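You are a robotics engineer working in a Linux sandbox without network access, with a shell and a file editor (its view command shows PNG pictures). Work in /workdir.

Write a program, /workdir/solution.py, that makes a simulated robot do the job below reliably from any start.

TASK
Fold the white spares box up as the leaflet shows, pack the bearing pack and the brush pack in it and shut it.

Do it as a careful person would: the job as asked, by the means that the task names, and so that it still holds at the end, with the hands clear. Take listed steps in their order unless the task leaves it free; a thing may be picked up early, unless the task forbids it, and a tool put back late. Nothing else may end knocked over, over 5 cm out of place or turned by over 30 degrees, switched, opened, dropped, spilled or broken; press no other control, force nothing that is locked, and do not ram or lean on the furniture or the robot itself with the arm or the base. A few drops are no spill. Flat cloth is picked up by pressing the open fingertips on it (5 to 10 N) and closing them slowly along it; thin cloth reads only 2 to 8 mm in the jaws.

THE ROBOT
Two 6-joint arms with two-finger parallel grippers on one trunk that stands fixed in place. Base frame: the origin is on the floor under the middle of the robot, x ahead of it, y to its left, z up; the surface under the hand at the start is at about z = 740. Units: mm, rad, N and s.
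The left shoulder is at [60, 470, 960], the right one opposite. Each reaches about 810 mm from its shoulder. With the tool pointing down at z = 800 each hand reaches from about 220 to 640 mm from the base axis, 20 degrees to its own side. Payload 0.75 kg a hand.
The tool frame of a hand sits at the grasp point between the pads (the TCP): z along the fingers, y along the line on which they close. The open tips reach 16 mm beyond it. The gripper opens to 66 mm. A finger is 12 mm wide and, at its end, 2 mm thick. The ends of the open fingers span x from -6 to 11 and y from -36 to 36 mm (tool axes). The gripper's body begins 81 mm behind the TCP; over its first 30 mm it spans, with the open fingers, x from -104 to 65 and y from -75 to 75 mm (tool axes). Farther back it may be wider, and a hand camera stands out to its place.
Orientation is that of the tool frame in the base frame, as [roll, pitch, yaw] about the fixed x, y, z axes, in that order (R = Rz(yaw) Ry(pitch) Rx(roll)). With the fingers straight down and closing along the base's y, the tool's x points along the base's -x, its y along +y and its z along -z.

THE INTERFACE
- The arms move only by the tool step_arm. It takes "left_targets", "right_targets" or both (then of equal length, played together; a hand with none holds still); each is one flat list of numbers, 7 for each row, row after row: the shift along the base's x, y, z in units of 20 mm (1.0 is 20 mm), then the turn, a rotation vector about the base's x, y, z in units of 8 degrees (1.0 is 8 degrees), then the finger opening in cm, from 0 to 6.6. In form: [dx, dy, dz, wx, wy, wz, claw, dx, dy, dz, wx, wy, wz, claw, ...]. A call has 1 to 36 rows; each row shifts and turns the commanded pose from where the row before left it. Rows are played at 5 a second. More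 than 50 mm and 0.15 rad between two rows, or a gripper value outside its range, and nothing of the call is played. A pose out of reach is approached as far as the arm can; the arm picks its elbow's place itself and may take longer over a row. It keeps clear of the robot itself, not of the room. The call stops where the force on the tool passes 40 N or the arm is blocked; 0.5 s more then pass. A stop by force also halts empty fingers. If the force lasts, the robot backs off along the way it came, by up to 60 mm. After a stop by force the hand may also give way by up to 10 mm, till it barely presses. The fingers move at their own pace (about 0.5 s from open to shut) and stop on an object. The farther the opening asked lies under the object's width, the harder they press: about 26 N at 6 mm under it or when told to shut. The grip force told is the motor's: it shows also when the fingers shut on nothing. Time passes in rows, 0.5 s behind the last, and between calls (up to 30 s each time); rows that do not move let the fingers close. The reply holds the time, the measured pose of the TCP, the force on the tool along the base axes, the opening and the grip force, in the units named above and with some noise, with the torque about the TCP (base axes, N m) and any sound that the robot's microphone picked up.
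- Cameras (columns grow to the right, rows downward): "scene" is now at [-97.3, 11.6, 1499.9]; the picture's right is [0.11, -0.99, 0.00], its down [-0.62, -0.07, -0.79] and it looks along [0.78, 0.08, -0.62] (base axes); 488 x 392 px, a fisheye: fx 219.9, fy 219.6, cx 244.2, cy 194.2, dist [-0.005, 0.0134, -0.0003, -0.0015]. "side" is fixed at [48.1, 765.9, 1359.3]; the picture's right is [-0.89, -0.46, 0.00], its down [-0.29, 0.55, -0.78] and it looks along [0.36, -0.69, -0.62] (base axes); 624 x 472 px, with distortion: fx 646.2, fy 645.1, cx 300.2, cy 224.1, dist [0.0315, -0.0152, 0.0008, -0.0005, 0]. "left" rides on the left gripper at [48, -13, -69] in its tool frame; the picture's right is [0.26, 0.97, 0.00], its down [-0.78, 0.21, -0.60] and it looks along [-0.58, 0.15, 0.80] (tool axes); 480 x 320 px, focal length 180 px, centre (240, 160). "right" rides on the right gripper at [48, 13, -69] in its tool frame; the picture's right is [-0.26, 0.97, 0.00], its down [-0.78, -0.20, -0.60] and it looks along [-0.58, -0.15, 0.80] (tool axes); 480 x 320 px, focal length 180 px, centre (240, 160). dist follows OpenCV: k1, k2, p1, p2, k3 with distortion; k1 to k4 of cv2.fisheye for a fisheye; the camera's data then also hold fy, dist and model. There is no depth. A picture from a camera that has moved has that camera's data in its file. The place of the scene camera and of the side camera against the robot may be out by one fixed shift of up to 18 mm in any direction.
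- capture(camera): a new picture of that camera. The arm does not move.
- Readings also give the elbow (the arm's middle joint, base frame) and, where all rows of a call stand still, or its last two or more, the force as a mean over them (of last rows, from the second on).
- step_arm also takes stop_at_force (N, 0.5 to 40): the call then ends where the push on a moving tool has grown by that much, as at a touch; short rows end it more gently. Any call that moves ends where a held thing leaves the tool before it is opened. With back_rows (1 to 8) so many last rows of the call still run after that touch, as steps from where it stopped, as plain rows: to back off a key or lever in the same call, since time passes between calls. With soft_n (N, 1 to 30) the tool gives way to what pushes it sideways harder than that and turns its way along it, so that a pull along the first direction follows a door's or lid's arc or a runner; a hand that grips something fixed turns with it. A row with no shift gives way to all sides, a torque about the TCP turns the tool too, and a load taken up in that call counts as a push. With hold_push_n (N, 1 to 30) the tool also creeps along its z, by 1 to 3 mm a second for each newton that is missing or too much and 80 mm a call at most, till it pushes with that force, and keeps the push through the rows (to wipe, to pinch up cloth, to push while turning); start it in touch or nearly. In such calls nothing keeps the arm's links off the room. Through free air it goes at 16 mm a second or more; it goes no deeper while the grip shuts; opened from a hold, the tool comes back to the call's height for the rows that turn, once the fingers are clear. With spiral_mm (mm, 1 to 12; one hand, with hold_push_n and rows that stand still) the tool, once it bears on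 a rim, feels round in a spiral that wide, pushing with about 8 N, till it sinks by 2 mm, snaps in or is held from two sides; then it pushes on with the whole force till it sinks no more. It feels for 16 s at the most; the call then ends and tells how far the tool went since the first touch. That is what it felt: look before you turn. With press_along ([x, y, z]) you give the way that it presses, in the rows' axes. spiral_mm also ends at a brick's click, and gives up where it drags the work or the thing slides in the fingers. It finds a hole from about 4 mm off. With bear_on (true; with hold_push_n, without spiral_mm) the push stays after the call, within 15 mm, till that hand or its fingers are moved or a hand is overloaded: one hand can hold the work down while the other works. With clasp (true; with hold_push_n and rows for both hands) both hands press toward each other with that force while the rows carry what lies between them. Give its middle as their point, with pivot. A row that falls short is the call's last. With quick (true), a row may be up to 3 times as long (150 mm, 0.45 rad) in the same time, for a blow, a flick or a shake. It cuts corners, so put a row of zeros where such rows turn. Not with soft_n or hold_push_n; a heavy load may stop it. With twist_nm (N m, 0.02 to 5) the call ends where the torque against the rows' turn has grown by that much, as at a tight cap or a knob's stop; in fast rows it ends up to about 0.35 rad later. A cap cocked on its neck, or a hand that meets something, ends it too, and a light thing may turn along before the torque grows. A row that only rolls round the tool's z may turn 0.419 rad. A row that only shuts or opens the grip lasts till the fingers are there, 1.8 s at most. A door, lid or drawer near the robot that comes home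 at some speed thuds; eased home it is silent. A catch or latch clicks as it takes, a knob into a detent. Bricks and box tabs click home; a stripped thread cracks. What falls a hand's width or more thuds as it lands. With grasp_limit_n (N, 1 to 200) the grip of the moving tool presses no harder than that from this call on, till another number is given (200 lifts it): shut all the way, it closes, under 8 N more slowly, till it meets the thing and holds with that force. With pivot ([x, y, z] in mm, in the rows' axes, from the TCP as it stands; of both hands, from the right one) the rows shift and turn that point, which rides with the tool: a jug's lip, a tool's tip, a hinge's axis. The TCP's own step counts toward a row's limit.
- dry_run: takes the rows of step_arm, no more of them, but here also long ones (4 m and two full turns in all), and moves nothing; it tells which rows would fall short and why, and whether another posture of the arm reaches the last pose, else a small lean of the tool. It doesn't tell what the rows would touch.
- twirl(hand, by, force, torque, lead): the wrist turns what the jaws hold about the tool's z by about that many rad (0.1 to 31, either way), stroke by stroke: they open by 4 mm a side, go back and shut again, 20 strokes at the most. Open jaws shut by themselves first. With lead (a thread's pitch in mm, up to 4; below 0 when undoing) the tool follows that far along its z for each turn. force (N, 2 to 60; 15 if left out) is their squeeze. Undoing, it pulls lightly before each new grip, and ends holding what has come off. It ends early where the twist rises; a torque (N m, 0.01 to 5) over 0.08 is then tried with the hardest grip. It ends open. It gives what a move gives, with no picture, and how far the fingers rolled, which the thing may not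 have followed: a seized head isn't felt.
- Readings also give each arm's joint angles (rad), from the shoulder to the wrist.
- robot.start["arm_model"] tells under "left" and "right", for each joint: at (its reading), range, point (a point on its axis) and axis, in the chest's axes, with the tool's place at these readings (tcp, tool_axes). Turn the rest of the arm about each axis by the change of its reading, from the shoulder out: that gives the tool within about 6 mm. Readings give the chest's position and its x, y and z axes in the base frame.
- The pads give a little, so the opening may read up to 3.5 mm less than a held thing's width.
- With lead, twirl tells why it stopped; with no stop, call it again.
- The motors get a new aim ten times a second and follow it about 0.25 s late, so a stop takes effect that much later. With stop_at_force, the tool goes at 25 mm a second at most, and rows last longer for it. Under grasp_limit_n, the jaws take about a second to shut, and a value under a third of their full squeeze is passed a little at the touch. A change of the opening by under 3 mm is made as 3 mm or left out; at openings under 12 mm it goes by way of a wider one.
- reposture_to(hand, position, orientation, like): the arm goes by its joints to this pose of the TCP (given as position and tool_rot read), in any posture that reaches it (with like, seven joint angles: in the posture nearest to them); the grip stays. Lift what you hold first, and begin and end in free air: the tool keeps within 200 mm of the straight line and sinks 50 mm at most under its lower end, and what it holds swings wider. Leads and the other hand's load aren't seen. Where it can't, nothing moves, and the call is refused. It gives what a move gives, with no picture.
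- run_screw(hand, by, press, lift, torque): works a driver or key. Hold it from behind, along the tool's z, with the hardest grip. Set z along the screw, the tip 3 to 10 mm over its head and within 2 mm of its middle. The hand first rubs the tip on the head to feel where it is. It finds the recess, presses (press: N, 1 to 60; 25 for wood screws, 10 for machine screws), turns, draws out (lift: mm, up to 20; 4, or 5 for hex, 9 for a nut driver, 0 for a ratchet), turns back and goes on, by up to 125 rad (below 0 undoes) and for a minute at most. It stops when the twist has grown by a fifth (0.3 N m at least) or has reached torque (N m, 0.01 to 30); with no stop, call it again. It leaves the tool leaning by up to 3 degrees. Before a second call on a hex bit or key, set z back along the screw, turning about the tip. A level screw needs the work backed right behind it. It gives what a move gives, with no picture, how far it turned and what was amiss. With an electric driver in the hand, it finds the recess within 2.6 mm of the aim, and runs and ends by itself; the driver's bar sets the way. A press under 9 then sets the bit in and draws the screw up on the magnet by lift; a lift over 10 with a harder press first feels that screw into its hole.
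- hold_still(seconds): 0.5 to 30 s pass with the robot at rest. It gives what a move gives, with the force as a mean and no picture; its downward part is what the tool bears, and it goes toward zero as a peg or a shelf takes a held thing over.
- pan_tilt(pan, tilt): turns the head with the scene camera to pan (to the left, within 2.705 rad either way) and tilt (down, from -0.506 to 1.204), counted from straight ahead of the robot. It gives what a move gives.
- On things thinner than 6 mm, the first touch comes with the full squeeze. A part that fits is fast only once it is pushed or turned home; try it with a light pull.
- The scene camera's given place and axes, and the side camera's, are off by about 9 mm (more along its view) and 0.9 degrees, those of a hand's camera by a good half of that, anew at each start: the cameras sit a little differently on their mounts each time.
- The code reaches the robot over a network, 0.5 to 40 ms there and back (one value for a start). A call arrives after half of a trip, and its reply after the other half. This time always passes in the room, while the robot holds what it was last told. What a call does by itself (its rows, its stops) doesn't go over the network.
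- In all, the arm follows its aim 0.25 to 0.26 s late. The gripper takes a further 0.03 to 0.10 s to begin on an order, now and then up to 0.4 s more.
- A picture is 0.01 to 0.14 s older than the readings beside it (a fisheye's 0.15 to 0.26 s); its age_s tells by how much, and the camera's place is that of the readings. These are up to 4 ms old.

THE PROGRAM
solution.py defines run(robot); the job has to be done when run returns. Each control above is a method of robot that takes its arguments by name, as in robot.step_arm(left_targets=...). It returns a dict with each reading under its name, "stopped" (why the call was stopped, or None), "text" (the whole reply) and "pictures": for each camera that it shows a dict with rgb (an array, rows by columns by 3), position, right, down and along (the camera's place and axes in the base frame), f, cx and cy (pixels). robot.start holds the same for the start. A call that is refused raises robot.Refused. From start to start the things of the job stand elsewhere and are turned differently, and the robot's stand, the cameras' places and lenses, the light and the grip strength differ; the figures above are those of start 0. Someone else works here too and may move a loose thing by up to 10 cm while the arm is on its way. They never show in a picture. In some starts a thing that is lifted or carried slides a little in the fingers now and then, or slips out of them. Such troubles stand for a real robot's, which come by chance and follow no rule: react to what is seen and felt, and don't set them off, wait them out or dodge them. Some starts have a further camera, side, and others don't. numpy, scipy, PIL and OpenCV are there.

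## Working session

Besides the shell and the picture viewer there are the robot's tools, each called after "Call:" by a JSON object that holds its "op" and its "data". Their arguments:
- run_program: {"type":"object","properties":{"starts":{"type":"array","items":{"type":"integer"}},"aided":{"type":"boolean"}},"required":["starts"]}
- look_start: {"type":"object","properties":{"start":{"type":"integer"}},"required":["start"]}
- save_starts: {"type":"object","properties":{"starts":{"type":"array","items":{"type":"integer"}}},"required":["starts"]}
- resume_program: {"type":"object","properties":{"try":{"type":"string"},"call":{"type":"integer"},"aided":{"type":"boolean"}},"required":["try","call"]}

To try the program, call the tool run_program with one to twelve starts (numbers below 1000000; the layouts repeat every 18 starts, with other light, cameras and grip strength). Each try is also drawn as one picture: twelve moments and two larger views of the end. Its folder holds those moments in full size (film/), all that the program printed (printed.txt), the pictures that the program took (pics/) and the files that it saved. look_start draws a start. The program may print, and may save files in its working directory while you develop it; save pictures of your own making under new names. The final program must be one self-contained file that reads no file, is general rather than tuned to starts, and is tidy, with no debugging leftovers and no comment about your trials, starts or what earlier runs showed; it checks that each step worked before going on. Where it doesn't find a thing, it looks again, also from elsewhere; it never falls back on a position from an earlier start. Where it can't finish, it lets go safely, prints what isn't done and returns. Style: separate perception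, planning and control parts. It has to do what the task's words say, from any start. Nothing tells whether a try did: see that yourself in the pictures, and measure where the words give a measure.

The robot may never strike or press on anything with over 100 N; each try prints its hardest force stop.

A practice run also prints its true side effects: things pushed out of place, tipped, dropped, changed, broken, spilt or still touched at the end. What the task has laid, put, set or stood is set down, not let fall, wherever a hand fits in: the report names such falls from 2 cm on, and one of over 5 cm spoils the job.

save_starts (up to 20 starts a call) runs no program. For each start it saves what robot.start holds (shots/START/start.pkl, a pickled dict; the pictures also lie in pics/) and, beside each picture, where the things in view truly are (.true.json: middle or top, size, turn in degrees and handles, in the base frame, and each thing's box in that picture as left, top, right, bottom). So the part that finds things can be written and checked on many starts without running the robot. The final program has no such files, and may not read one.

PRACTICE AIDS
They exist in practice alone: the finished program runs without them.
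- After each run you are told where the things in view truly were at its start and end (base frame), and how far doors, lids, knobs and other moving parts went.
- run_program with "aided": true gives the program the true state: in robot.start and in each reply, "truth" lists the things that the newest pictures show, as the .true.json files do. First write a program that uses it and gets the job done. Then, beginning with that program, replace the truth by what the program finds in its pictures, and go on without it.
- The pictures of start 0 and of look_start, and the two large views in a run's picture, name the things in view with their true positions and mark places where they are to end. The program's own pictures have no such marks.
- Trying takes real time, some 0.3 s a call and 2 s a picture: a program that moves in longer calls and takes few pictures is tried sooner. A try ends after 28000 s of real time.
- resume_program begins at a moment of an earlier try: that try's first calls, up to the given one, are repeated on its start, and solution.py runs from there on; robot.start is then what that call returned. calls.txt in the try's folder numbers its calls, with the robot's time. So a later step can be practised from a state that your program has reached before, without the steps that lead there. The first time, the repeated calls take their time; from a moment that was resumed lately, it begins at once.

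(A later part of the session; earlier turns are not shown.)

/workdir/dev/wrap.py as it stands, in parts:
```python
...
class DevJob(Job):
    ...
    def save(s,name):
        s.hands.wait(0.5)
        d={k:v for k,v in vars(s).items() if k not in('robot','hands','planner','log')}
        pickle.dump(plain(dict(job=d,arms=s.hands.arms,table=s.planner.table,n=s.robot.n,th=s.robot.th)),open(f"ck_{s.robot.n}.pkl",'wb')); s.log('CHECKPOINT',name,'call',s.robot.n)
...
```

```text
truly, parts that move: white spares box left side turns from 90 (shut) to 0 (open) degrees: -0 at the start, -0 to 142.5 on the way, 89.7 at the end; white spares box left front ear turns from 90 (shut) to 0 (open) degrees: -0 at the start, -16.9 to 150.3 on the way, 89.6 at the end; white spares box left back ear turns from 90 (shut) to 0 (open) degrees: 0 at the start, -16.9 to 149.7 on the way, 89.5 at the end; white spares box front wall turns from 90 (shut) to 0 (open) degrees: -0 at the start, -0.2 to 90.5 on the way, 89.5 at the end; white spares box back wall turns from 90 (shut) to 0 (open) degrees: -0 at the start, -1.7 to 90.5 on the way, 87.9 at the end; white spares box wall top turns from 90 (shut) to 0 (open) degrees: -0 at the start, -0.2 to 92.3 on the way, 91.3 at the end; white spares box right side turns from 90 (shut) to 0 (open) degrees: -0 at the start, -0 to 143 on the way, 89.7 at the end; white spares box inner wall turns from 90 (shut) to 0 (open) degrees: -0 at the start, -0 to 133.9 on the way, 88 at the end
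The box is folded, packed and shut.

start 237: the program ran to its end; ended at 1379 s after 659 calls; force stops 1, the hardest at 40 N; side effects: none; picture: runs/082_start237/film.png
truly, at the start (base frame, mm): white spares box middle [428.0, 100.0, 741.0], turned -8.0 degrees; bearing pack middle [387.0, -228.0, 748.0], turned 28.0 degrees; white spares box inside top [428.0, 102.0, 743.0], turned -8.0 degrees; brush pack middle [562.0, -166.0, 748.0], turned -1.0 degrees; white spares box left side middle [320.0, 115.0, 741.0], turned to -0.0 degrees (shut 90.0, open 0.0); white spares box left back ear middle [334.0, 222.0, 741.0], turned to 0.0 degrees (shut 90.0, open 0.0); white spares box inner wall middle [405.0, -69.0, 741.0], turned to -0.0 degrees (shut 90.0, open 0.0); white spares box left front ear middle [305.0, 9.0, 741.0], turned to -0.0 degrees (shut 90.0, open 0.0); white spares box back wall middle [443.0, 209.0, 741.0], turned to -0.0 degrees (shut 90.0, open 0.0); white spares box wall top middle [409.0, -39.0, 741.0], turned to -0.0 degrees (shut 90.0, open 0.0); white spares box front wall middle [413.0, -8.0, 741.0], turned to -0.0 degrees (shut 90.0, open 0.0); white spares box left lid wing middle [360.0, 328.0, 741.0], turned to 0.0 degrees (shut 90.0, open 0.0); white spares box right side middle [536.0, 85.0, 741.0], turned to -0.0 degrees (shut 90.0, open 0.0); white spares box right front ear middle [521.0, -21.0, 741.0], turned to -0.0 degrees (shut 90.0, open 0.0); white spares box lid middle [457.0, 312.0, 741.0], turned to 0.0 degrees (shut 90.0, open 0.0); white spares box right back ear middle [550.0, 192.0, 741.0], turned to 0.0 degrees (shut 90.0, open 0.0)
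truly, at the end (base frame, mm): white spares box middle [381.0, -16.0, 741.0], turned -1.0 degrees; bearing pack middle [380.0, -40.0, 751.0], turned -1.0 degrees; white spares box inside top [381.0, -14.0, 743.0], turned -1.0 degrees; brush pack middle [381.0, 19.0, 751.0], turned 0.0 degrees; white spares box wall top middle [379.0, -94.0, 797.0], turned to 87.3 degrees (shut 90.0, open 0.0); white spares box left front ear middle [327.0, -93.0, 769.0], turned to 89.6 degrees (shut 90.0, open 0.0); white spares box front wall middle [379.0, -98.0, 769.0], turned to 89.5 degrees (shut 90.0, open 0.0); white spares box inner wall middle [379.0, -90.0, 770.0], turned to 92.0 degrees (shut 90.0, open 0.0); white spares box lid flap middle [379.0, -86.0, 768.0], turned to 85.5 degrees (shut 90.0, open 0.0); white spares box right front ear middle [432.0, -95.0, 769.0], turned to 89.6 degrees (shut 90.0, open 0.0); white spares box left back ear middle [330.0, 64.0, 769.0], turned to 89.5 degrees (shut 90.0, open 0.0); white spares box back wall middle [382.0, 67.0, 769.0], turned to 87.8 degrees (shut 90.0, open 0.0); white spares box right back ear middle [434.0, 62.0, 769.0], turned to 89.5 degrees (shut 90.0, open 0.0)
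truly, parts that move: white spares box left side turns from 90 (shut) to 0 (open) degrees: -0 at the start, -0 to 143.2 on the way, 90 at the end; white spares box left back ear turns from 90 (shut) to 0 (open) degrees: 0 at the start, -19 to 154.2 on the way, 89.5 at the end; white spares box inner wall turns from 90 (shut) to 0 (open) degrees: -0 at the start, -0 to 129 on the way, 92 at the end; white spares box left front ear turns from 90 (shut) to 0 (open) degrees: -0 at the start, -19.1 to 150.1 on the way, 89.6 at the end; white spares box back wall turns from 90 (shut) to 0 (open) degrees: -0 at the start, -2.1 to 90.5 on the way, 87.8 at the end; white spares box wall top turns from 90 (shut) to 0 (open) degrees: -0 at the start, -0.2 to 88.4 on the way, 87.3 at the end; white spares box front wall turns from 90 (shut) to 0 (open) degrees: -0 at the start, -0.3 to 90.5 on the way, 89.5 at the end; white spares box left lid wing turns from 90 (shut) to 0 (open) degrees: 0 at the start, -0.1 to 169 on the way, 97.5 at the end
The box is folded, packed and shut.
```

View /workdir/runs/082_start228/film.png

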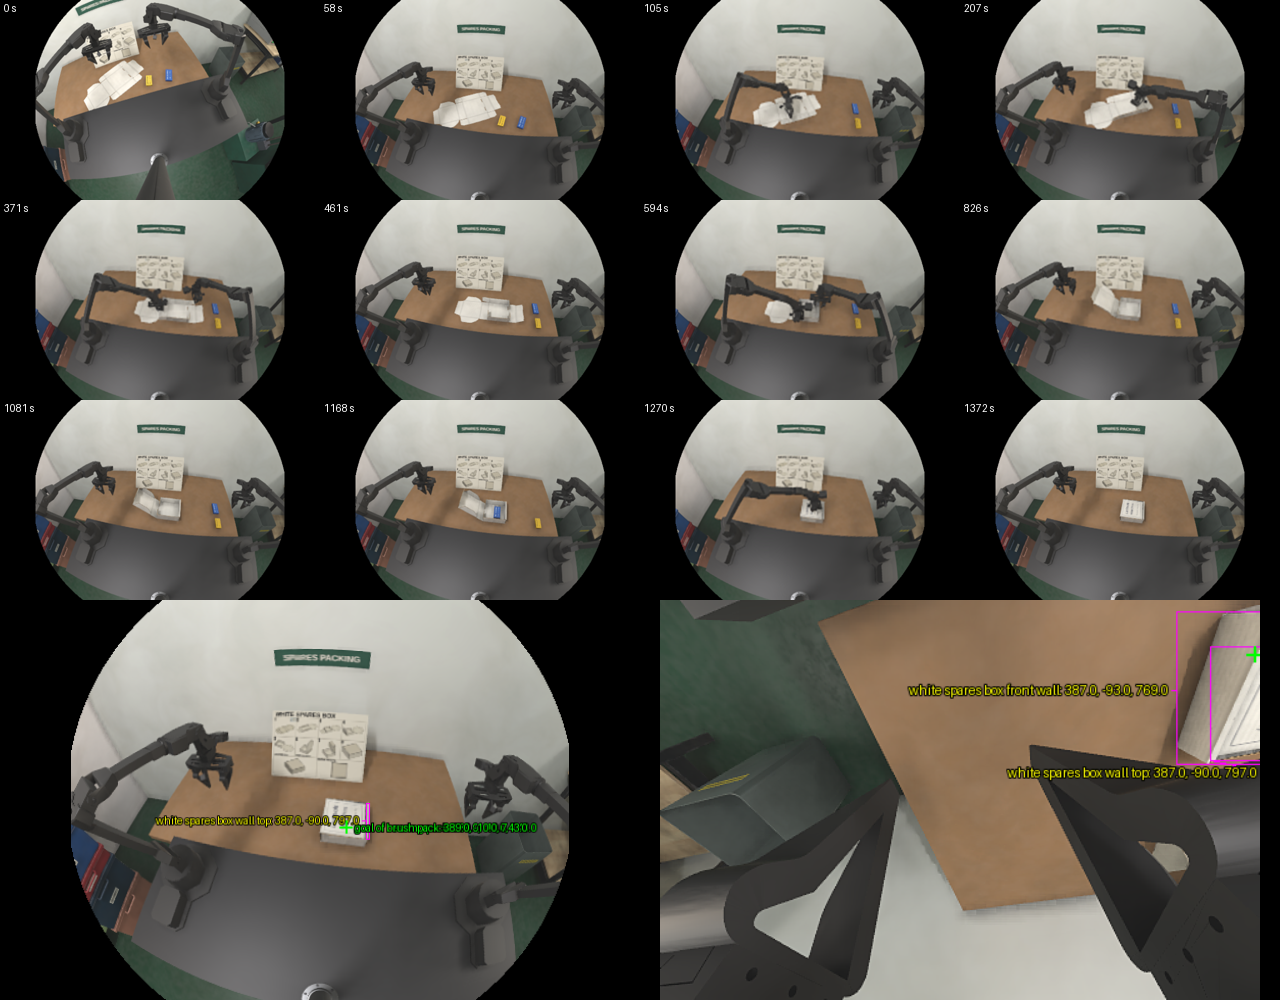

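```bash
cd /workdir && ls runs/082_start228 runs/082_start228/film && ls runs/082_start228/pics | wc -l && cat runs/082_start228/printed.txt && head -20 runs/082_start228/calls.txt
```

```text
runs/082_start228:
calls.txt
film
film.png
pics
printed.txt
solution.py

runs/082_start228/film:
00_0s.png
01_58s.png
02_105s.png
03_207s.png
04_371s.png
05_461s.png
06_594s.png
07_826s.png
08_1081s.png
09_1168s.png
10_1270s.png
11_1372s.png
240
The box is folded, packed and shut.
1 2.4 s step_arm
2 3.6 s pan_tilt
3 3.6 s capture
4 6.6 s step_arm
5 6.6 s capture
6 9.1 s step_arm
7 9.1 s capture
8 13.0 s step_arm
9 13.0 s capture
10 17.2 s step_arm
11 17.2 s capture
12 22.9 s step_arm
13 22.9 s capture
14 26.5 s step_arm
15 26.5 s capture
16 28.6 s step_arm
17 31.8 s step_arm
18 31.8 s capture
19 33.9 s step_arm
20 33.9 s capture
```

```bash
cd /workdir && ls runs/082_start228/pics | grep png | tail -22; python - <<'E'
import glob
from PIL import Image
fs=sorted(glob.glob('runs/082_start228/pics/*.png'))[-16:]
W,H=320,240
im=Image.new('RGB',(W*4,H*4))
for i,f in enumerate(fs):
    im.paste(Image.open(f).convert('RGB').resize((W,H)),((i%4)*W,(i//4)*H))
im.save('tmp/m228.png')
E
```

```text
576_left.png
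585_right.png
588_scene.png
590_right.png
601_right.png
604_scene.png
607_right.png
610_scene.png
611_scene.png
613_right.png
624_right.png
627_scene.png
630_right.png
657_left.png
662_right.png
666_left.png
669_right.png
671_right.png
675_left.png
677_scene.png
679_right.png
682_left.png
```

View /workdir/tmp/m228.png

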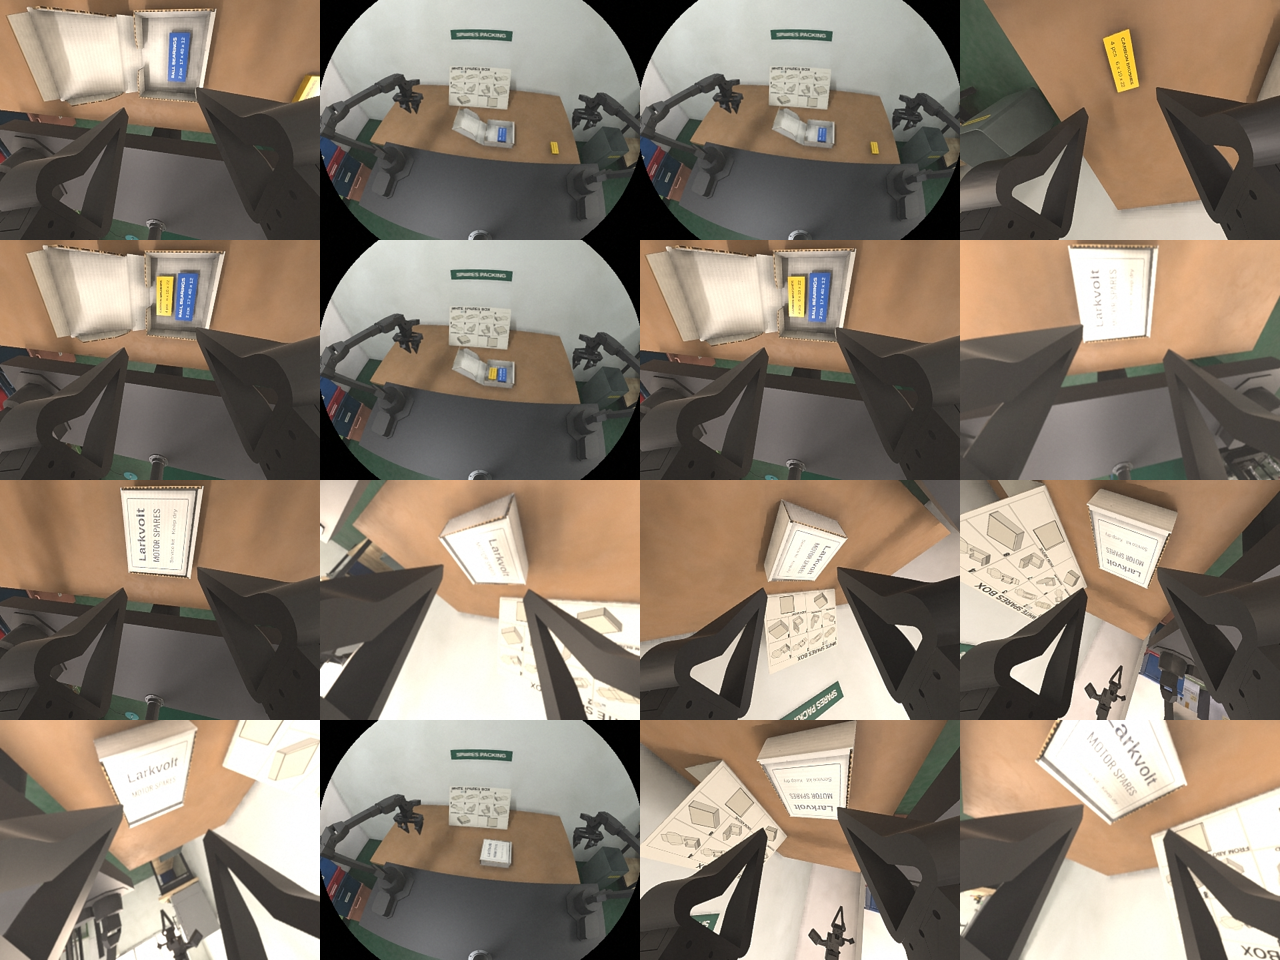

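Call:
{"op": "run_program", "data": {"starts": [238,239,240,241,242,243,244,245,246,247,248,249]}}

```text
start 238: the program ran to its end; ended at 1365 s after 626 calls; force stops 0; side effects: none; picture: runs/083_start238/film.png
truly, at the start (base frame, mm): white spares box middle [362.0, 61.0, 741.0], turned 32.0 degrees; bearing pack middle [280.0, -173.0, 748.0], turned 13.0 degrees; white spares box inside top [361.0, 62.0, 743.0], turned 32.0 degrees; brush pack middle [492.0, -196.0, 748.0], turned 31.0 degrees; white spares box left front ear middle [327.0, -88.0, 741.0], turned to -0.0 degrees (shut 90.0, open 0.0); white spares box inner wall middle [453.0, -83.0, 741.0], turned to -0.0 degrees (shut 90.0, open 0.0); white spares box wall top middle [437.0, -58.0, 741.0], turned to -0.0 degrees (shut 90.0, open 0.0); white spares box front wall middle [421.0, -32.0, 741.0], turned to -0.0 degrees (shut 90.0, open 0.0); white spares box left back ear middle [213.0, 94.0, 741.0], turned to 0.0 degrees (shut 90.0, open 0.0); white spares box left side middle [270.0, 3.0, 741.0], turned to -0.0 degrees (shut 90.0, open 0.0); white spares box back wall middle [304.0, 153.0, 741.0], turned to -0.0 degrees (shut 90.0, open 0.0); white spares box left lid wing middle [164.0, 192.0, 741.0], turned to 0.0 degrees (shut 90.0, open 0.0); white spares box lid middle [248.0, 241.0, 741.0], turned to -0.0 degrees (shut 90.0, open 0.0); white spares box right front ear middle [512.0, 28.0, 741.0], turned to -0.0 degrees (shut 90.0, open 0.0); white spares box right back ear middle [397.0, 210.0, 741.0], turned to 0.0 degrees (shut 90.0, open 0.0); white spares box right side middle [455.0, 119.0, 741.0], turned to -0.0 degrees (shut 90.0, open 0.0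)
truly, at the end (base frame, mm): white spares box middle [381.0, -11.0, 741.0], turned 1.0 degrees; bearing pack middle [387.0, -34.0, 751.0], turned 1.0 degrees; white spares box inside top [381.0, -9.0, 743.0], turned 1.0 degrees; brush pack middle [376.0, 22.0, 751.0], turned 1.0 degrees; white spares box wall top middle [382.0, -90.0, 797.0], turned to 89.2 degrees (shut 90.0, open 0.0); white spares box left front ear middle [330.0, -90.0, 769.0], turned to 89.6 degrees (shut 90.0, open 0.0); white spares box front wall middle [382.0, -93.0, 769.0], turned to 89.5 degrees (shut 90.0, open 0.0); white spares box inner wall middle [382.0, -86.0, 769.0], turned to 90.1 degrees (shut 90.0, open 0.0); white spares box lid flap middle [382.0, -81.0, 767.0], turned to 85.5 degrees (shut 90.0, open 0.0); white spares box left back ear middle [328.0, 67.0, 769.0], turned to 89.5 degrees (shut 90.0, open 0.0); white spares box right front ear middle [435.0, -89.0, 769.0], turned to 89.6 degrees (shut 90.0, open 0.0); white spares box back wall middle [381.0, 71.0, 769.0], turned to 88.1 degrees (shut 90.0, open 0.0); white spares box right back ear middle [433.0, 68.0, 769.0], turned to 90.0 degrees (shut 90.0, open 0.0)
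truly, parts that move: white spares box left front ear turns from 90 (shut) to 0 (open) degrees: -0 at the start, -11.6 to 150.1 on the way, 89.6 at the end; white spares box inner wall turns from 90 (shut) to 0 (open) degrees: -0 at the start, -0 to 129.5 on the way, 90.1 at the end; white spares box wall top turns from 90 (shut) to 0 (open) degrees: -0 at the start, -0.1 to 91.3 on the way, 89.2 at the end; white spares box front wall turns from 90 (shut) to 0 (open) degrees: -0 at the start, -0.6 to 90.5 on the way, 89.5 at the end; white spares box left back ear turns from 90 (shut) to 0 (open) degrees: 0 at the start, -11.6 to 149.7 on the way, 89.5 at the end; white spares box left side turns from 90 (shut) to 0 (open) degrees: -0 at the start, -0 to 140.3 on the way, 89.7 at the end; white spares box back wall turns from 90 (shut) to 0 (open) degrees: -0 at the start, -2 to 90.5 on the way, 88.1 at the end; white spares box left lid wing turns from 90 (shut) to 0 (open) degrees: 0 at the start, 0 to 157.6 on the way, 93.5 at the end
The box is folded, packed and shut.

start 239: the program ran to its end; ended at 1451 s after 670 calls; force stops 0; side effects: none; picture: runs/083_start239/film.png
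truly, at the start (base frame, mm): white spares box middle [464.0, 157.0, 741.0], turned 9.0 degrees; bearing pack middle [294.0, -107.0, 748.0], turned -16.0 degrees; white spares box inside top [463.0, 158.0, 743.0], turned 9.0 degrees; brush pack middle [549.0, -115.0, 748.0], turned -26.0 degrees; white spares box left side middle [356.0, 139.0, 741.0], turned to 0.0 degrees (shut 90.0, open 0.0); white spares box left back ear middle [339.0, 245.0, 741.0], turned to 0.0 degrees (shut 90.0, open 0.0); white spares box left front ear middle [374.0, 33.0, 741.0], turned to -0.0 degrees (shut 90.0, open 0.0); white spares box back wall middle [446.0, 265.0, 741.0], turned to -0.0 degrees (shut 90.0, open 0.0); white spares box front wall middle [482.0, 49.0, 741.0], turned to -0.0 degrees (shut 90.0, open 0.0); white spares box wall top middle [487.0, 18.0, 741.0], turned to 0.0 degrees (shut 90.0, open 0.0); white spares box left lid wing middle [331.0, 354.0, 741.0], turned to 0.0 degrees (shut 90.0, open 0.0); white spares box inner wall middle [492.0, -12.0, 741.0], turned to 0.0 degrees (shut 90.0, open 0.0); white spares box right side middle [571.0, 175.0, 741.0], turned to 0.0 degrees (shut 90.0, open 0.0); white spares box lid middle [429.0, 367.0, 741.0], turned to 0.0 degrees (shut 90.0, open 0.0); white spares box right back ear middle [554.0, 281.0, 741.0], turned to 0.0 degrees (shut 90.0, open 0.0); white spares box right front ear middle [589.0, 69.0, 741.0], turned to -0.0 degrees (shut 90.0, open 0.0)
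truly, at the end (base frame, mm): white spares box middle [384.0, -27.0, 741.0], turned 0.0 degrees; bearing pack middle [384.0, -47.0, 751.0], turned 0.0 degrees; white spares box inside top [384.0, -25.0, 743.0], turned 0.0 degrees; brush pack middle [382.0, 10.0, 751.0], turned 0.0 degrees; white spares box wall top middle [384.0, -106.0, 797.0], turned to 89.0 degrees (shut 90.0, open 0.0); white spares box left front ear middle [332.0, -106.0, 769.0], turned to 89.6 degrees (shut 90.0, open 0.0); white spares box front wall middle [384.0, -109.0, 769.0], turned to 89.5 degrees (shut 90.0, open 0.0); white spares box inner wall middle [384.0, -102.0, 769.0], turned to 90.3 degrees (shut 90.0, open 0.0); white spares box lid flap middle [384.0, -97.0, 771.0], turned to 86.7 degrees (shut 90.0, open 0.0); white spares box right front ear middle [437.0, -105.0, 769.0], turned to 89.6 degrees (shut 90.0, open 0.0); white spares box left back ear middle [332.0, 51.0, 769.0], turned to 89.7 degrees (shut 90.0, open 0.0); white spares box back wall middle [384.0, 55.0, 769.0], turned to 87.8 degrees (shut 90.0, open 0.0); white spares box left side middle [302.0, -27.0, 769.0], turned to 89.7 degrees (shut 90.0, open 0.0); white spares box right back ear middle [436.0, 51.0, 769.0], turned to 89.7 degrees (shut 90.0, open 0.0); white spares box left lid wing middle [308.0, -23.0, 774.0], turned to 92.7 degrees (shut 90.0, open 0.0); white spares box lid middle [384.0, -20.0, 795.0], turned to 93.1 degrees (shut 90.0, open 0.0)
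truly, parts that move: white spares box left side turns from 90 (shut) to 0 (open) degrees: 0 at the start, 0 to 145.4 on the way, 89.7 at the end; white spares box left back ear turns from 90 (shut) to 0 (open) degrees: 0 at the start, -25.3 to 152.1 on the way, 89.7 at the end; white spares box left front ear turns from 90 (shut) to 0 (open) degrees: -0 at the start, -25.3 to 149.3 on the way, 89.6 at the end; white spares box back wall turns from 90 (shut) to 0 (open) degrees: -0 at the start, -2.1 to 90.5 on the way, 87.8 at the end; white spares box front wall turns from 90 (shut) to 0 (open) degrees: -0 at the start, -0.1 to 90.5 on the way, 89.5 at the end; white spares box wall top turns from 90 (shut) to 0 (open) degrees: 0 at the start, -0.1 to 90.9 on the way, 89 at the end; white spares box left lid wing turns from 90 (shut) to 0 (open) degrees: 0 at the start, 0 to 156.3 on the way, 92.7 at the end; white spares box inner wall turns from 90 (shut) to 0 (open) degrees: 0 at the start, 0 to 125.1 on the way, 90.3 at the end
The box is folded, packed and shut.

start 240: the program ran to its end; ended at 1369 s after 627 calls; force stops 0; side effects: none; picture: runs/083_start240/film.png
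truly, at the start (base frame, mm): white spares box middle [321.0, 182.0, 741.0], turned 12.0 degrees; bearing pack middle [273.0, -161.0, 748.0], turned 5.0 degrees; white spares box inside top [321.0, 183.0, 743.0], turned 12.0 degrees; brush pack middle [328.0, -88.0, 748.0], turned 12.0 degrees; white spares box inner wall middle [357.0, 15.0, 741.0], turned to -0.0 degrees (shut 90.0, open 0.0); white spares box left front ear middle [237.0, 53.0, 741.0], turned to -0.0 degrees (shut 90.0, open 0.0); white spares box wall top middle [351.0, 45.0, 741.0], turned to -0.0 degrees (shut 90.0, open 0.0); white spares box front wall middle [344.0, 75.0, 741.0], turned to -0.0 degrees (shut 90.0, open 0.0); white spares box left side middle [214.0, 158.0, 741.0], turned to -0.0 degrees (shut 90.0, open 0.0); white spares box back wall middle [298.0, 288.0, 741.0], turned to -0.0 degrees (shut 90.0, open 0.0); white spares box right side middle [428.0, 205.0, 741.0], turned to -0.0 degrees (shut 90.0, open 0.0); white spares box left back ear middle [192.0, 264.0, 741.0], turned to 0.0 degrees (shut 90.0, open 0.0); white spares box right front ear middle [450.0, 99.0, 741.0], turned to -0.0 degrees (shut 90.0, open 0.0); white spares box right back ear middle [405.0, 310.0, 741.0], turned to 0.0 degrees (shut 90.0, open 0.0); white spares box lid middle [276.0, 390.0, 741.0], turned to -0.0 degrees (shut 90.0, open 0.0); white spares box left lid wing middle [179.0, 372.0, 741.0], turned to 0.0 degrees (shut 90.0, open 0.0)
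truly, at the end (base frame, mm): white spares box middle [378.0, -35.0, 741.0], turned -2.0 degrees; bearing pack middle [380.0, -57.0, 751.0], turned -2.0 degrees; white spares box inside top [379.0, -34.0, 743.0], turned -2.0 degrees; brush pack middle [378.0, 1.0, 751.0], turned -1.0 degrees; white spares box wall top middle [376.0, -114.0, 796.0], turned to 92.3 degrees (shut 90.0, open 0.0); white spares box left front ear middle [324.0, -112.0, 769.0], turned to 89.6 degrees (shut 90.0, open 0.0); white spares box front wall middle [376.0, -117.0, 769.0], turned to 89.5 degrees (shut 90.0, open 0.0); white spares box inner wall middle [376.0, -110.0, 769.0], turned to 87.0 degrees (shut 90.0, open 0.0); white spares box lid flap middle [377.0, -105.0, 767.0], turned to 85.3 degrees (shut 90.0, open 0.0); white spares box right front ear middle [429.0, -115.0, 769.0], turned to 89.6 degrees (shut 90.0, open 0.0); white spares box left back ear middle [329.0, 45.0, 769.0], turned to 89.5 degrees (shut 90.0, open 0.0); white spares box back wall middle [381.0, 47.0, 769.0], turned to 87.9 degrees (shut 90.0, open 0.0); white spares box left side middle [297.0, -33.0, 769.0], turned to 90.1 degrees (shut 90.0, open 0.0); white spares box lid middle [379.0, -28.0, 793.0], turned to 94.5 degrees (shut 90.0, open 0.0); white spares box left lid wing middle [303.0, -29.0, 772.0], turned to 93.4 degrees (shut 90.0, open 0.0); white spares box right back ear middle [433.0, 42.0, 769.0], turned to 89.5 degrees (shut 90.0, open 0.0)
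truly, parts that move: white spares box inner wall turns from 90 (shut) to 0 (open) degrees: -0 at the start, -0 to 124.8 on the way, 87 at the end; white spares box left front ear turns from 90 (shut) to 0 (open) degrees: -0 at the start, -16.2 to 150 on the way, 89.6 at the end; white spares box wall top turns from 90 (shut) to 0 (open) degrees: -0 at the start, -0.1 to 94.2 on the way, 92.3 at the end; white spares box front wall turns from 90 (shut) to 0 (open) degrees: -0 at the start, -0.2 to 90.5 on the way, 89.5 at the end; white spares box left side turns from 90 (shut) to 0 (open) degrees: -0 at the start, -0 to 142.1 on the way, 90.1 at the end; white spares box back wall turns from 90 (shut) to 0 (open) degrees: -0 at the start, -1.7 to 90.5 on the way, 87.9 at the end; white spares box right side turns from 90 (shut) to 0 (open) degrees: -0 at the start, -0 to 141.1 on the way, 89.7 at the end; white spares box left back ear turns from 90 (shut) to 0 (open) degrees: 0 at the start, -16.1 to 151.3 on the way, 89.5 at the end
The box is folded, packed and shut.

start 241: the program ran to its end; ended at 1373 s after 629 calls; force stops 0; side effects: none; picture: runs/083_start241/film.png
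truly, at the start (base frame, mm): white spares box middle [476.0, 82.0, 741.0], turned 12.0 degrees; bearing pack middle [326.0, -228.0, 748.0], turned 3.0 degrees; white spares box inside top [475.0, 83.0, 743.0], turned 12.0 degrees; brush pack middle [459.0, -205.0, 748.0], turned 6.0 degrees; white spares box left side middle [369.0, 59.0, 741.0], turned to -0.0 degrees (shut 90.0, open 0.0); white spares box left back ear middle [346.0, 164.0, 741.0], turned to 0.0 degrees (shut 90.0, open 0.0); white spares box back wall middle [453.0, 189.0, 741.0], turned to -0.0 degrees (shut 90.0, open 0.0); white spares box left front ear middle [392.0, -46.0, 741.0], turned to -0.0 degrees (shut 90.0, open 0.0); white spares box left lid wing middle [334.0, 273.0, 741.0], turned to 0.0 degrees (shut 90.0, open 0.0); white spares box inner wall middle [512.0, -85.0, 741.0], turned to -0.0 degrees (shut 90.0, open 0.0); white spares box front wall middle [499.0, -25.0, 741.0], turned to -0.0 degrees (shut 90.0, open 0.0); white spares box lid middle [430.0, 290.0, 741.0], turned to 0.0 degrees (shut 90.0, open 0.0); white spares box wall top middle [506.0, -55.0, 741.0], turned to -0.0 degrees (shut 90.0, open 0.0); white spares box right side middle [582.0, 105.0, 741.0], turned to -0.0 degrees (shut 90.0, open 0.0); white spares box right back ear middle [559.0, 210.0, 741.0], turned to 0.0 degrees (shut 90.0, open 0.0); white spares box right lid wing middle [526.0, 314.0, 741.0], turned to 0.0 degrees (shut 90.0, open 0.0)
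truly, at the end (base frame, mm): white spares box middle [382.0, -36.0, 741.0], turned 0.0 degrees; bearing pack middle [385.0, -57.0, 751.0], turned 2.0 degrees; white spares box inside top [382.0, -35.0, 743.0], turned 0.0 degrees; brush pack middle [380.0, 1.0, 751.0], turned 1.0 degrees; white spares box wall top middle [382.0, -115.0, 797.0], turned to 89.6 degrees (shut 90.0, open 0.0); white spares box left front ear middle [330.0, -115.0, 769.0], turned to 89.6 degrees (shut 90.0, open 0.0); white spares box front wall middle [382.0, -118.0, 769.0], turned to 89.5 degrees (shut 90.0, open 0.0); white spares box inner wall middle [382.0, -111.0, 769.0], turned to 89.7 degrees (shut 90.0, open 0.0); white spares box lid flap middle [382.0, -106.0, 769.0], turned to 85.9 degrees (shut 90.0, open 0.0); white spares box right front ear middle [435.0, -115.0, 769.0], turned to 89.6 degrees (shut 90.0, open 0.0); white spares box left back ear middle [330.0, 42.0, 769.0], turned to 89.5 degrees (shut 90.0, open 0.0); white spares box back wall middle [382.0, 46.0, 769.0], turned to 87.9 degrees (shut 90.0, open 0.0); white spares box left side middle [301.0, -36.0, 769.0], turned to 89.7 degrees (shut 90.0, open 0.0); white spares box left lid wing middle [307.0, -32.0, 773.0], turned to 93.7 degrees (shut 90.0, open 0.0); white spares box lid middle [382.0, -29.0, 794.0], turned to 93.9 degrees (shut 90.0, open 0.0); white spares box right back ear middle [435.0, 42.0, 769.0], turned to 90.0 degrees (shut 90.0, open 0.0)
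truly, parts that move: white spares box left side turns from 90 (shut) to 0 (open) degrees: -0 at the start, -0 to 144.1 on the way, 89.7 at the end; white spares box left back ear turns from 90 (shut) to 0 (open) degrees: 0 at the start, -21.8 to 149.7 on the way, 89.5 at the end; white spares box back wall turns from 90 (shut) to 0 (open) degrees: -0 at the start, -2.2 to 90.5 on the way, 87.9 at the end; white spares box left front ear turns from 90 (shut) to 0 (open) degrees: -0 at the start, -21.8 to 150 on the way, 89.6 at the end; white spares box left lid wing turns from 90 (shut) to 0 (open) degrees: 0 at the start, -0.2 to 157.9 on the way, 93.7 at the end; white spares box inner wall turns from 90 (shut) to 0 (open) degrees: -0 at the start, -0 to 130.7 on the way, 89.7 at the end; white spares box front wall turns from 90 (shut) to 0 (open) degrees: -0 at the start, -0.2 to 90.5 on the way, 89.5 at the end; white spares box lid turns from 90 (shut) to 0 (open) degrees: 0 at the start, -2.4 to 93.9 on the way, 93.9 at the end
The box is folded, packed and shut.

start 242: the program ran to its end; ended at 1449 s after 664 calls; force stops 0; side effects: none; picture: runs/083_start242/film.png
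truly, at the start (base frame, mm): white spares box middle [402.0, 132.0, 741.0], turned -1.0 degrees; bearing pack middle [306.0, -244.0, 748.0], turned -44.0 degrees; white spares box inside top [402.0, 133.0, 743.0], turned -1.0 degrees; brush pack middle [502.0, -156.0, 748.0], turned 35.0 degrees; white spares box left side middle [293.0, 134.0, 741.0], turned to -0.0 degrees (shut 90.0, open 0.0); white spares box left front ear middle [290.0, 27.0, 741.0], turned to -0.0 degrees (shut 90.0, open 0.0); white spares box left back ear middle [296.0, 242.0, 741.0], turned to 0.0 degrees (shut 90.0, open 0.0); white spares box front wall middle [399.0, 23.0, 741.0], turned to -0.0 degrees (shut 90.0, open 0.0); white spares box back wall middle [405.0, 241.0, 741.0], turned to -0.0 degrees (shut 90.0, open 0.0); white spares box wall top middle [399.0, -8.0, 741.0], turned to -0.0 degrees (shut 90.0, open 0.0); white spares box inner wall middle [398.0, -39.0, 741.0], turned to -0.0 degrees (shut 90.0, open 0.0); white spares box right side middle [511.0, 129.0, 741.0], turned to -0.0 degrees (shut 90.0, open 0.0); white spares box right front ear middle [508.0, 22.0, 741.0], turned to -0.0 degrees (shut 90.0, open 0.0); white spares box right back ear middle [514.0, 237.0, 741.0], turned to 0.0 degrees (shut 90.0, open 0.0); white spares box left lid wing middle [309.0, 351.0, 741.0], turned to 0.0 degrees (shut 90.0, open 0.0); white spares box lid middle [407.0, 345.0, 741.0], turned to 0.0 degrees (shut 90.0, open 0.0)
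truly, at the end (base frame, mm): white spares box middle [382.0, -34.0, 741.0], turned 0.0 degrees; bearing pack middle [386.0, -54.0, 751.0], turned 0.0 degrees; white spares box inside top [382.0, -32.0, 743.0], turned 0.0 degrees; brush pack middle [381.0, 2.0, 751.0], turned 0.0 degrees; white spares box wall top middle [382.0, -113.0, 797.0], turned to 90.0 degrees (shut 90.0, open 0.0); white spares box left front ear middle [329.0, -112.0, 769.0], turned to 89.6 degrees (shut 90.0, open 0.0); white spares box front wall middle [382.0, -116.0, 769.0], turned to 89.5 degrees (shut 90.0, open 0.0); white spares box inner wall middle [382.0, -109.0, 769.0], turned to 89.2 degrees (shut 90.0, open 0.0); white spares box lid flap middle [382.0, -104.0, 767.0], turned to 85.3 degrees (shut 90.0, open 0.0); white spares box left back ear middle [331.0, 45.0, 769.0], turned to 89.5 degrees (shut 90.0, open 0.0); white spares box back wall middle [383.0, 48.0, 769.0], turned to 87.9 degrees (shut 90.0, open 0.0); white spares box left side middle [301.0, -34.0, 769.0], turned to 89.7 degrees (shut 90.0, open 0.0); white spares box lid middle [382.0, -27.0, 793.0], turned to 94.5 degrees (shut 90.0, open 0.0); white spares box left lid wing middle [308.0, -29.0, 772.0], turned to 97.4 degrees (shut 90.0, open 0.0); white spares box right back ear middle [435.0, 44.0, 769.0], turned to 89.6 degrees (shut 90.0, open 0.0)
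truly, parts that move: white spares box left side turns from 90 (shut) to 0 (open) degrees: -0 at the start, -0 to 135.2 on the way, 89.7 at the end; white spares box left front ear turns from 90 (shut) to 0 (open) degrees: -0 at the start, -1.7 to 150 on the way, 89.6 at the end; white spares box left back ear turns from 90 (shut) to 0 (open) degrees: 0 at the start, -1.7 to 150.4 on the way, 89.5 at the end; white spares box front wall turns from 90 (shut) to 0 (open) degrees: -0 at the start, -0.2 to 90.5 on the way, 89.5 at the end; white spares box back wall turns from 90 (shut) to 0 (open) degrees: -0 at the start, -2.9 to 90.5 on the way, 87.9 at the end; white spares box wall top turns from 90 (shut) to 0 (open) degrees: -0 at the start, -0 to 92.1 on the way, 90 at the end; white spares box inner wall turns from 90 (shut) to 0 (open) degrees: -0 at the start, -0 to 133.8 on the way, 89.2 at the end; white spares box right side turns from 90 (shut) to 0 (open) degrees: -0 at the start, -0 to 143.5 on the way, 89.7 at the end
The box is folded, packed and shut.

start 243: the program ran to its end; ended at 1418 s after 632 calls; force stops 0; side effects: none; picture: runs/083_start243/film.png
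truly, at the start (base frame, mm): white spares box middle [375.0, 45.0, 741.0], turned -5.0 degrees; bearing pack middle [303.0, -211.0, 748.0], turned 33.0 degrees; white spares box inside top [375.0, 47.0, 743.0], turned -5.0 degrees; brush pack middle [505.0, -218.0, 748.0], turned 4.0 degrees; white spares box back wall middle [386.0, 154.0, 741.0], turned to -0.0 degrees (shut 90.0, open 0.0); white spares box left side middle [267.0, 56.0, 741.0], turned to -0.0 degrees (shut 90.0, open 0.0); white spares box left back ear middle [277.0, 163.0, 741.0], turned to 0.0 degrees (shut 90.0, open 0.0); white spares box right side middle [484.0, 35.0, 741.0], turned to -0.0 degrees (shut 90.0, open 0.0); white spares box front wall middle [365.0, -63.0, 741.0], turned to -0.0 degrees (shut 90.0, open 0.0); white spares box inner wall middle [359.0, -124.0, 741.0], turned to -0.0 degrees (shut 90.0, open 0.0); white spares box right back ear middle [494.0, 142.0, 741.0], turned to 0.0 degrees (shut 90.0, open 0.0); white spares box left front ear middle [256.0, -51.0, 741.0], turned to -0.0 degrees (shut 90.0, open 0.0); white spares box lid middle [396.0, 258.0, 741.0], turned to 0.0 degrees (shut 90.0, open 0.0); white spares box wall top middle [362.0, -94.0, 741.0], turned to -0.0 degrees (shut 90.0, open 0.0); white spares box left lid wing middle [298.0, 270.0, 741.0], turned to 0.0 degrees (shut 90.0, open 0.0); white spares box right front ear middle [473.0, -72.0, 741.0], turned to -0.0 degrees (shut 90.0, open 0.0)
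truly, at the end (base frame, mm): white spares box middle [390.0, -22.0, 741.0], turned 0.0 degrees; bearing pack middle [394.0, -45.0, 751.0], turned 2.0 degrees; white spares box inside top [390.0, -21.0, 743.0], turned 0.0 degrees; brush pack middle [387.0, 13.0, 751.0], turned 1.0 degrees; white spares box wall top middle [390.0, -101.0, 797.0], turned to 89.9 degrees (shut 90.0, open 0.0); white spares box left front ear middle [338.0, -101.0, 769.0], turned to 89.6 degrees (shut 90.0, open 0.0); white spares box front wall middle [390.0, -104.0, 769.0], turned to 89.5 degrees (shut 90.0, open 0.0); white spares box inner wall middle [390.0, -97.0, 769.0], turned to 89.4 degrees (shut 90.0, open 0.0); white spares box lid flap middle [390.0, -93.0, 767.0], turned to 85.4 degrees (shut 90.0, open 0.0); white spares box right front ear middle [443.0, -101.0, 769.0], turned to 89.6 degrees (shut 90.0, open 0.0); white spares box left back ear middle [338.0, 56.0, 769.0], turned to 89.6 degrees (shut 90.0, open 0.0); white spares box back wall middle [390.0, 60.0, 769.0], turned to 87.9 degrees (shut 90.0, open 0.0); white spares box right back ear middle [442.0, 56.0, 769.0], turned to 89.5 degrees (shut 90.0, open 0.0); white spares box left side middle [309.0, -23.0, 769.0], turned to 90.4 degrees (shut 90.0, open 0.0); white spares box lid middle [390.0, -15.0, 793.0], turned to 94.4 degrees (shut 90.0, open 0.0); white spares box left lid wing middle [313.0, -18.0, 772.0], turned to 91.1 degrees (shut 90.0, open 0.0)
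truly, parts that move: white spares box back wall turns from 90 (shut) to 0 (open) degrees: -0 at the start, -1.7 to 90.5 on the way, 87.9 at the end; white spares box left side turns from 90 (shut) to 0 (open) degrees: -0 at the start, -0 to 144.2 on the way, 90.4 at the end; white spares box left back ear turns from 90 (shut) to 0 (open) degrees: 0 at the start, -21.8 to 151.4 on the way, 89.6 at the end; white spares box right side turns from 90 (shut) to 0 (open) degrees: -0 at the start, -0 to 142.2 on the way, 89.7 at the end; white spares box front wall turns from 90 (shut) to 0 (open) degrees: -0 at the start, -0.2 to 90.5 on the way, 89.5 at the end; white spares box inner wall turns from 90 (shut) to 0 (open) degrees: -0 at the start, -0 to 131.3 on the way, 89.4 at the end; white spares box right back ear turns from 90 (shut) to 0 (open) degrees: 0 at the start, -16.1 to 154.8 on the way, 89.5 at the end; white spares box left front ear turns from 90 (shut) to 0 (open) degrees: -0 at the start, -21.8 to 149.8 on the way, 89.6 at the end
The box is folded, packed and shut.

start 244: the program ran to its end; ended at 1406 s after 637 calls; force stops 0; side effects: none; picture: runs/083_start244/film.png
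truly, at the start (base frame, mm): white spares box middle [417.0, 134.0, 741.0], turned -23.0 degrees; bearing pack middle [373.0, -210.0, 748.0], turned -40.0 degrees; white spares box inside top [417.0, 136.0, 743.0], turned -23.0 degrees; brush pack middle [493.0, -236.0, 748.0], turned 5.0 degrees; white spares box left side middle [316.0, 177.0, 741.0], turned to -0.0 degrees (shut 90.0, open 0.0); white spares box back wall middle [459.0, 235.0, 741.0], turned to -0.0 degrees (shut 90.0, open 0.0); white spares box left back ear middle [358.0, 276.0, 741.0], turned to 0.0 degrees (shut 90.0, open 0.0); white spares box front wall middle [374.0, 33.0, 741.0], turned to -0.0 degrees (shut 90.0, open 0.0); white spares box left front ear middle [274.0, 78.0, 741.0], turned to -0.0 degrees (shut 90.0, open 0.0); white spares box right side middle [517.0, 91.0, 741.0], turned to -0.0 degrees (shut 90.0, open 0.0); white spares box wall top middle [362.0, 5.0, 741.0], turned to -0.0 degrees (shut 90.0, open 0.0); white spares box right back ear middle [559.0, 191.0, 741.0], turned to 0.0 degrees (shut 90.0, open 0.0); white spares box inner wall middle [350.0, -23.0, 741.0], turned to -0.0 degrees (shut 90.0, open 0.0); white spares box right front ear middle [475.0, -8.0, 741.0], turned to -0.0 degrees (shut 90.0, open 0.0); white spares box lid middle [500.0, 330.0, 741.0], turned to 0.0 degrees (shut 90.0, open 0.0); white spares box left lid wing middle [411.0, 372.0, 741.0], turned to 0.0 degrees (shut 90.0, open 0.0)
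truly, at the end (base frame, mm): white spares box middle [388.0, -30.0, 741.0], turned 1.0 degrees; bearing pack middle [389.0, -49.0, 751.0], turned 1.0 degrees; white spares box inside top [388.0, -28.0, 743.0], turned 1.0 degrees; brush pack middle [383.0, 7.0, 751.0], turned 1.0 degrees; white spares box wall top middle [390.0, -108.0, 797.0], turned to 88.9 degrees (shut 90.0, open 0.0); white spares box left front ear middle [337.0, -109.0, 769.0], turned to 89.6 degrees (shut 90.0, open 0.0); white spares box front wall middle [390.0, -112.0, 769.0], turned to 89.5 degrees (shut 90.0, open 0.0); white spares box inner wall middle [389.0, -104.0, 769.0], turned to 90.3 degrees (shut 90.0, open 0.0); white spares box lid flap middle [389.0, -100.0, 767.0], turned to 85.2 degrees (shut 90.0, open 0.0); white spares box right front ear middle [442.0, -107.0, 769.0], turned to 89.6 degrees (shut 90.0, open 0.0); white spares box left back ear middle [334.0, 48.0, 769.0], turned to 89.5 degrees (shut 90.0, open 0.0); white spares box back wall middle [387.0, 53.0, 769.0], turned to 87.9 degrees (shut 90.0, open 0.0); white spares box left side middle [306.0, -31.0, 769.0], turned to 89.7 degrees (shut 90.0, open 0.0); white spares box left lid wing middle [312.0, -26.0, 772.0], turned to 91.5 degrees (shut 90.0, open 0.0); white spares box lid middle [388.0, -23.0, 793.0], turned to 94.6 degrees (shut 90.0, open 0.0); white spares box right back ear middle [439.0, 50.0, 769.0], turned to 89.5 degrees (shut 90.0, open 0.0)
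truly, parts that move: white spares box left side turns from 90 (shut) to 0 (open) degrees: -0 at the start, -0 to 142.1 on the way, 89.7 at the end; white spares box back wall turns from 90 (shut) to 0 (open) degrees: -0 at the start, -1.6 to 90.5 on the way, 87.9 at the end; white spares box left back ear turns from 90 (shut) to 0 (open) degrees: 0 at the start, -16.1 to 153.8 on the way, 89.5 at the end; white spares box front wall turns from 90 (shut) to 0 (open) degrees: -0 at the start, -0.2 to 90.5 on the way, 89.5 at the end; white spares box left front ear turns from 90 (shut) to 0 (open) degrees: -0 at the start, -16.1 to 150.1 on the way, 89.6 at the end; white spares box right side turns from 90 (shut) to 0 (open) degrees: -0 at the start, -0 to 141.5 on the way, 89.7 at the end; white spares box wall top turns from 90 (shut) to 0 (open) degrees: -0 at the start, -0 to 90.8 on the way, 88.9 at the end; white spares box right back ear turns from 90 (shut) to 0 (open) degrees: 0 at the start, -14 to 155.7 on the way, 89.5 at the end
The box is folded, packed and shut.

start 245: the program ran to its end; ended at 1329 s after 609 calls; force stops 0; side effects: none; picture: runs/083_start245/film.png
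truly, at the start (base frame, mm): white spares box middle [442.0, 63.0, 741.0], turned -8.0 degrees; bearing pack middle [268.0, -186.0, 748.0], turned 13.0 degrees; white spares box inside top [442.0, 64.0, 743.0], turned -8.0 degrees; brush pack middle [393.0, -234.0, 748.0], turned -9.0 degrees; white spares box inner wall middle [417.0, -106.0, 741.0], turned to -0.0 degrees (shut 90.0, open 0.0); white spares box left side middle [334.0, 78.0, 741.0], turned to -0.0 degrees (shut 90.0, open 0.0); white spares box wall top middle [422.0, -76.0, 741.0], turned to -0.0 degrees (shut 90.0, open 0.0); white spares box left front ear middle [319.0, -28.0, 741.0], turned to -0.0 degrees (shut 90.0, open 0.0); white spares box left back ear middle [350.0, 185.0, 741.0], turned to 0.0 degrees (shut 90.0, open 0.0); white spares box front wall middle [426.0, -46.0, 741.0], turned to -0.0 degrees (shut 90.0, open 0.0); white spares box right front ear middle [534.0, -60.0, 741.0], turned to -0.0 degrees (shut 90.0, open 0.0); white spares box back wall middle [458.0, 171.0, 741.0], turned to -0.0 degrees (shut 90.0, open 0.0); white spares box left lid wing middle [376.0, 291.0, 741.0], turned to 0.0 degrees (shut 90.0, open 0.0); white spares box right side middle [550.0, 47.0, 741.0], turned to -0.0 degrees (shut 90.0, open 0.0); white spares box lid middle [473.0, 274.0, 741.0], turned to 0.0 degrees (shut 90.0, open 0.0); white spares box right back ear middle [566.0, 153.0, 741.0], turned to 0.0 degrees (shut 90.0, open 0.0)
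truly, at the end (base frame, mm): white spares box middle [388.0, -18.0, 741.0], turned 0.0 degrees; bearing pack middle [391.0, -39.0, 751.0], turned 1.0 degrees; white spares box inside top [388.0, -16.0, 743.0], turned 0.0 degrees; brush pack middle [387.0, 20.0, 751.0], turned 0.0 degrees; white spares box wall top middle [388.0, -96.0, 797.0], turned to 90.4 degrees (shut 90.0, open 0.0); white spares box left front ear middle [336.0, -96.0, 769.0], turned to 89.6 degrees (shut 90.0, open 0.0); white spares box front wall middle [388.0, -99.0, 769.0], turned to 89.5 degrees (shut 90.0, open 0.0); white spares box inner wall middle [388.0, -92.0, 769.0], turned to 88.9 degrees (shut 90.0, open 0.0); white spares box lid flap middle [388.0, -88.0, 769.0], turned to 86.0 degrees (shut 90.0, open 0.0); white spares box right front ear middle [440.0, -96.0, 769.0], turned to 89.6 degrees (shut 90.0, open 0.0); white spares box left back ear middle [335.0, 60.0, 769.0], turned to 90.1 degrees (shut 90.0, open 0.0); white spares box back wall middle [387.0, 65.0, 769.0], turned to 87.9 degrees (shut 90.0, open 0.0); white spares box right back ear middle [440.0, 61.0, 769.0], turned to 90.2 degrees (shut 90.0, open 0.0); white spares box left side middle [306.0, -18.0, 769.0], turned to 89.7 degrees (shut 90.0, open 0.0)
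truly, parts that move: white spares box inner wall turns from 90 (shut) to 0 (open) degrees: -0 at the start, -0 to 134.1 on the way, 88.9 at the end; white spares box left side turns from 90 (shut) to 0 (open) degrees: -0 at the start, -0 to 143.6 on the way, 89.7 at the end; white spares box wall top turns from 90 (shut) to 0 (open) degrees: -0 at the start, -0 to 92.4 on the way, 90.4 at the end; white spares box left front ear turns from 90 (shut) to 0 (open) degrees: -0 at the start, -20.1 to 149.4 on the way, 89.6 at the end; white spares box left back ear turns from 90 (shut) to 0 (open) degrees: 0 at the start, -20.1 to 151.9 on the way, 90.1 at the end; white spares box front wall turns from 90 (shut) to 0 (open) degrees: -0 at the start, -0.2 to 90.5 on the way, 89.5 at the end; white spares box right front ear turns from 90 (shut) to 0 (open) degrees: -0 at the start, -17.2 to 148.8 on the way, 89.6 at the end; white spares box back wall turns from 90 (shut) to 0 (open) degrees: -0 at the start, -1.8 to 90.5 on the way, 87.9 at the end
The box is folded, packed and shut.

start 246: the program ran to its end; ended at 1390 s after 633 calls; force stops 1, the hardest at 40 N; side effects: none; picture: runs/083_start246/film.png
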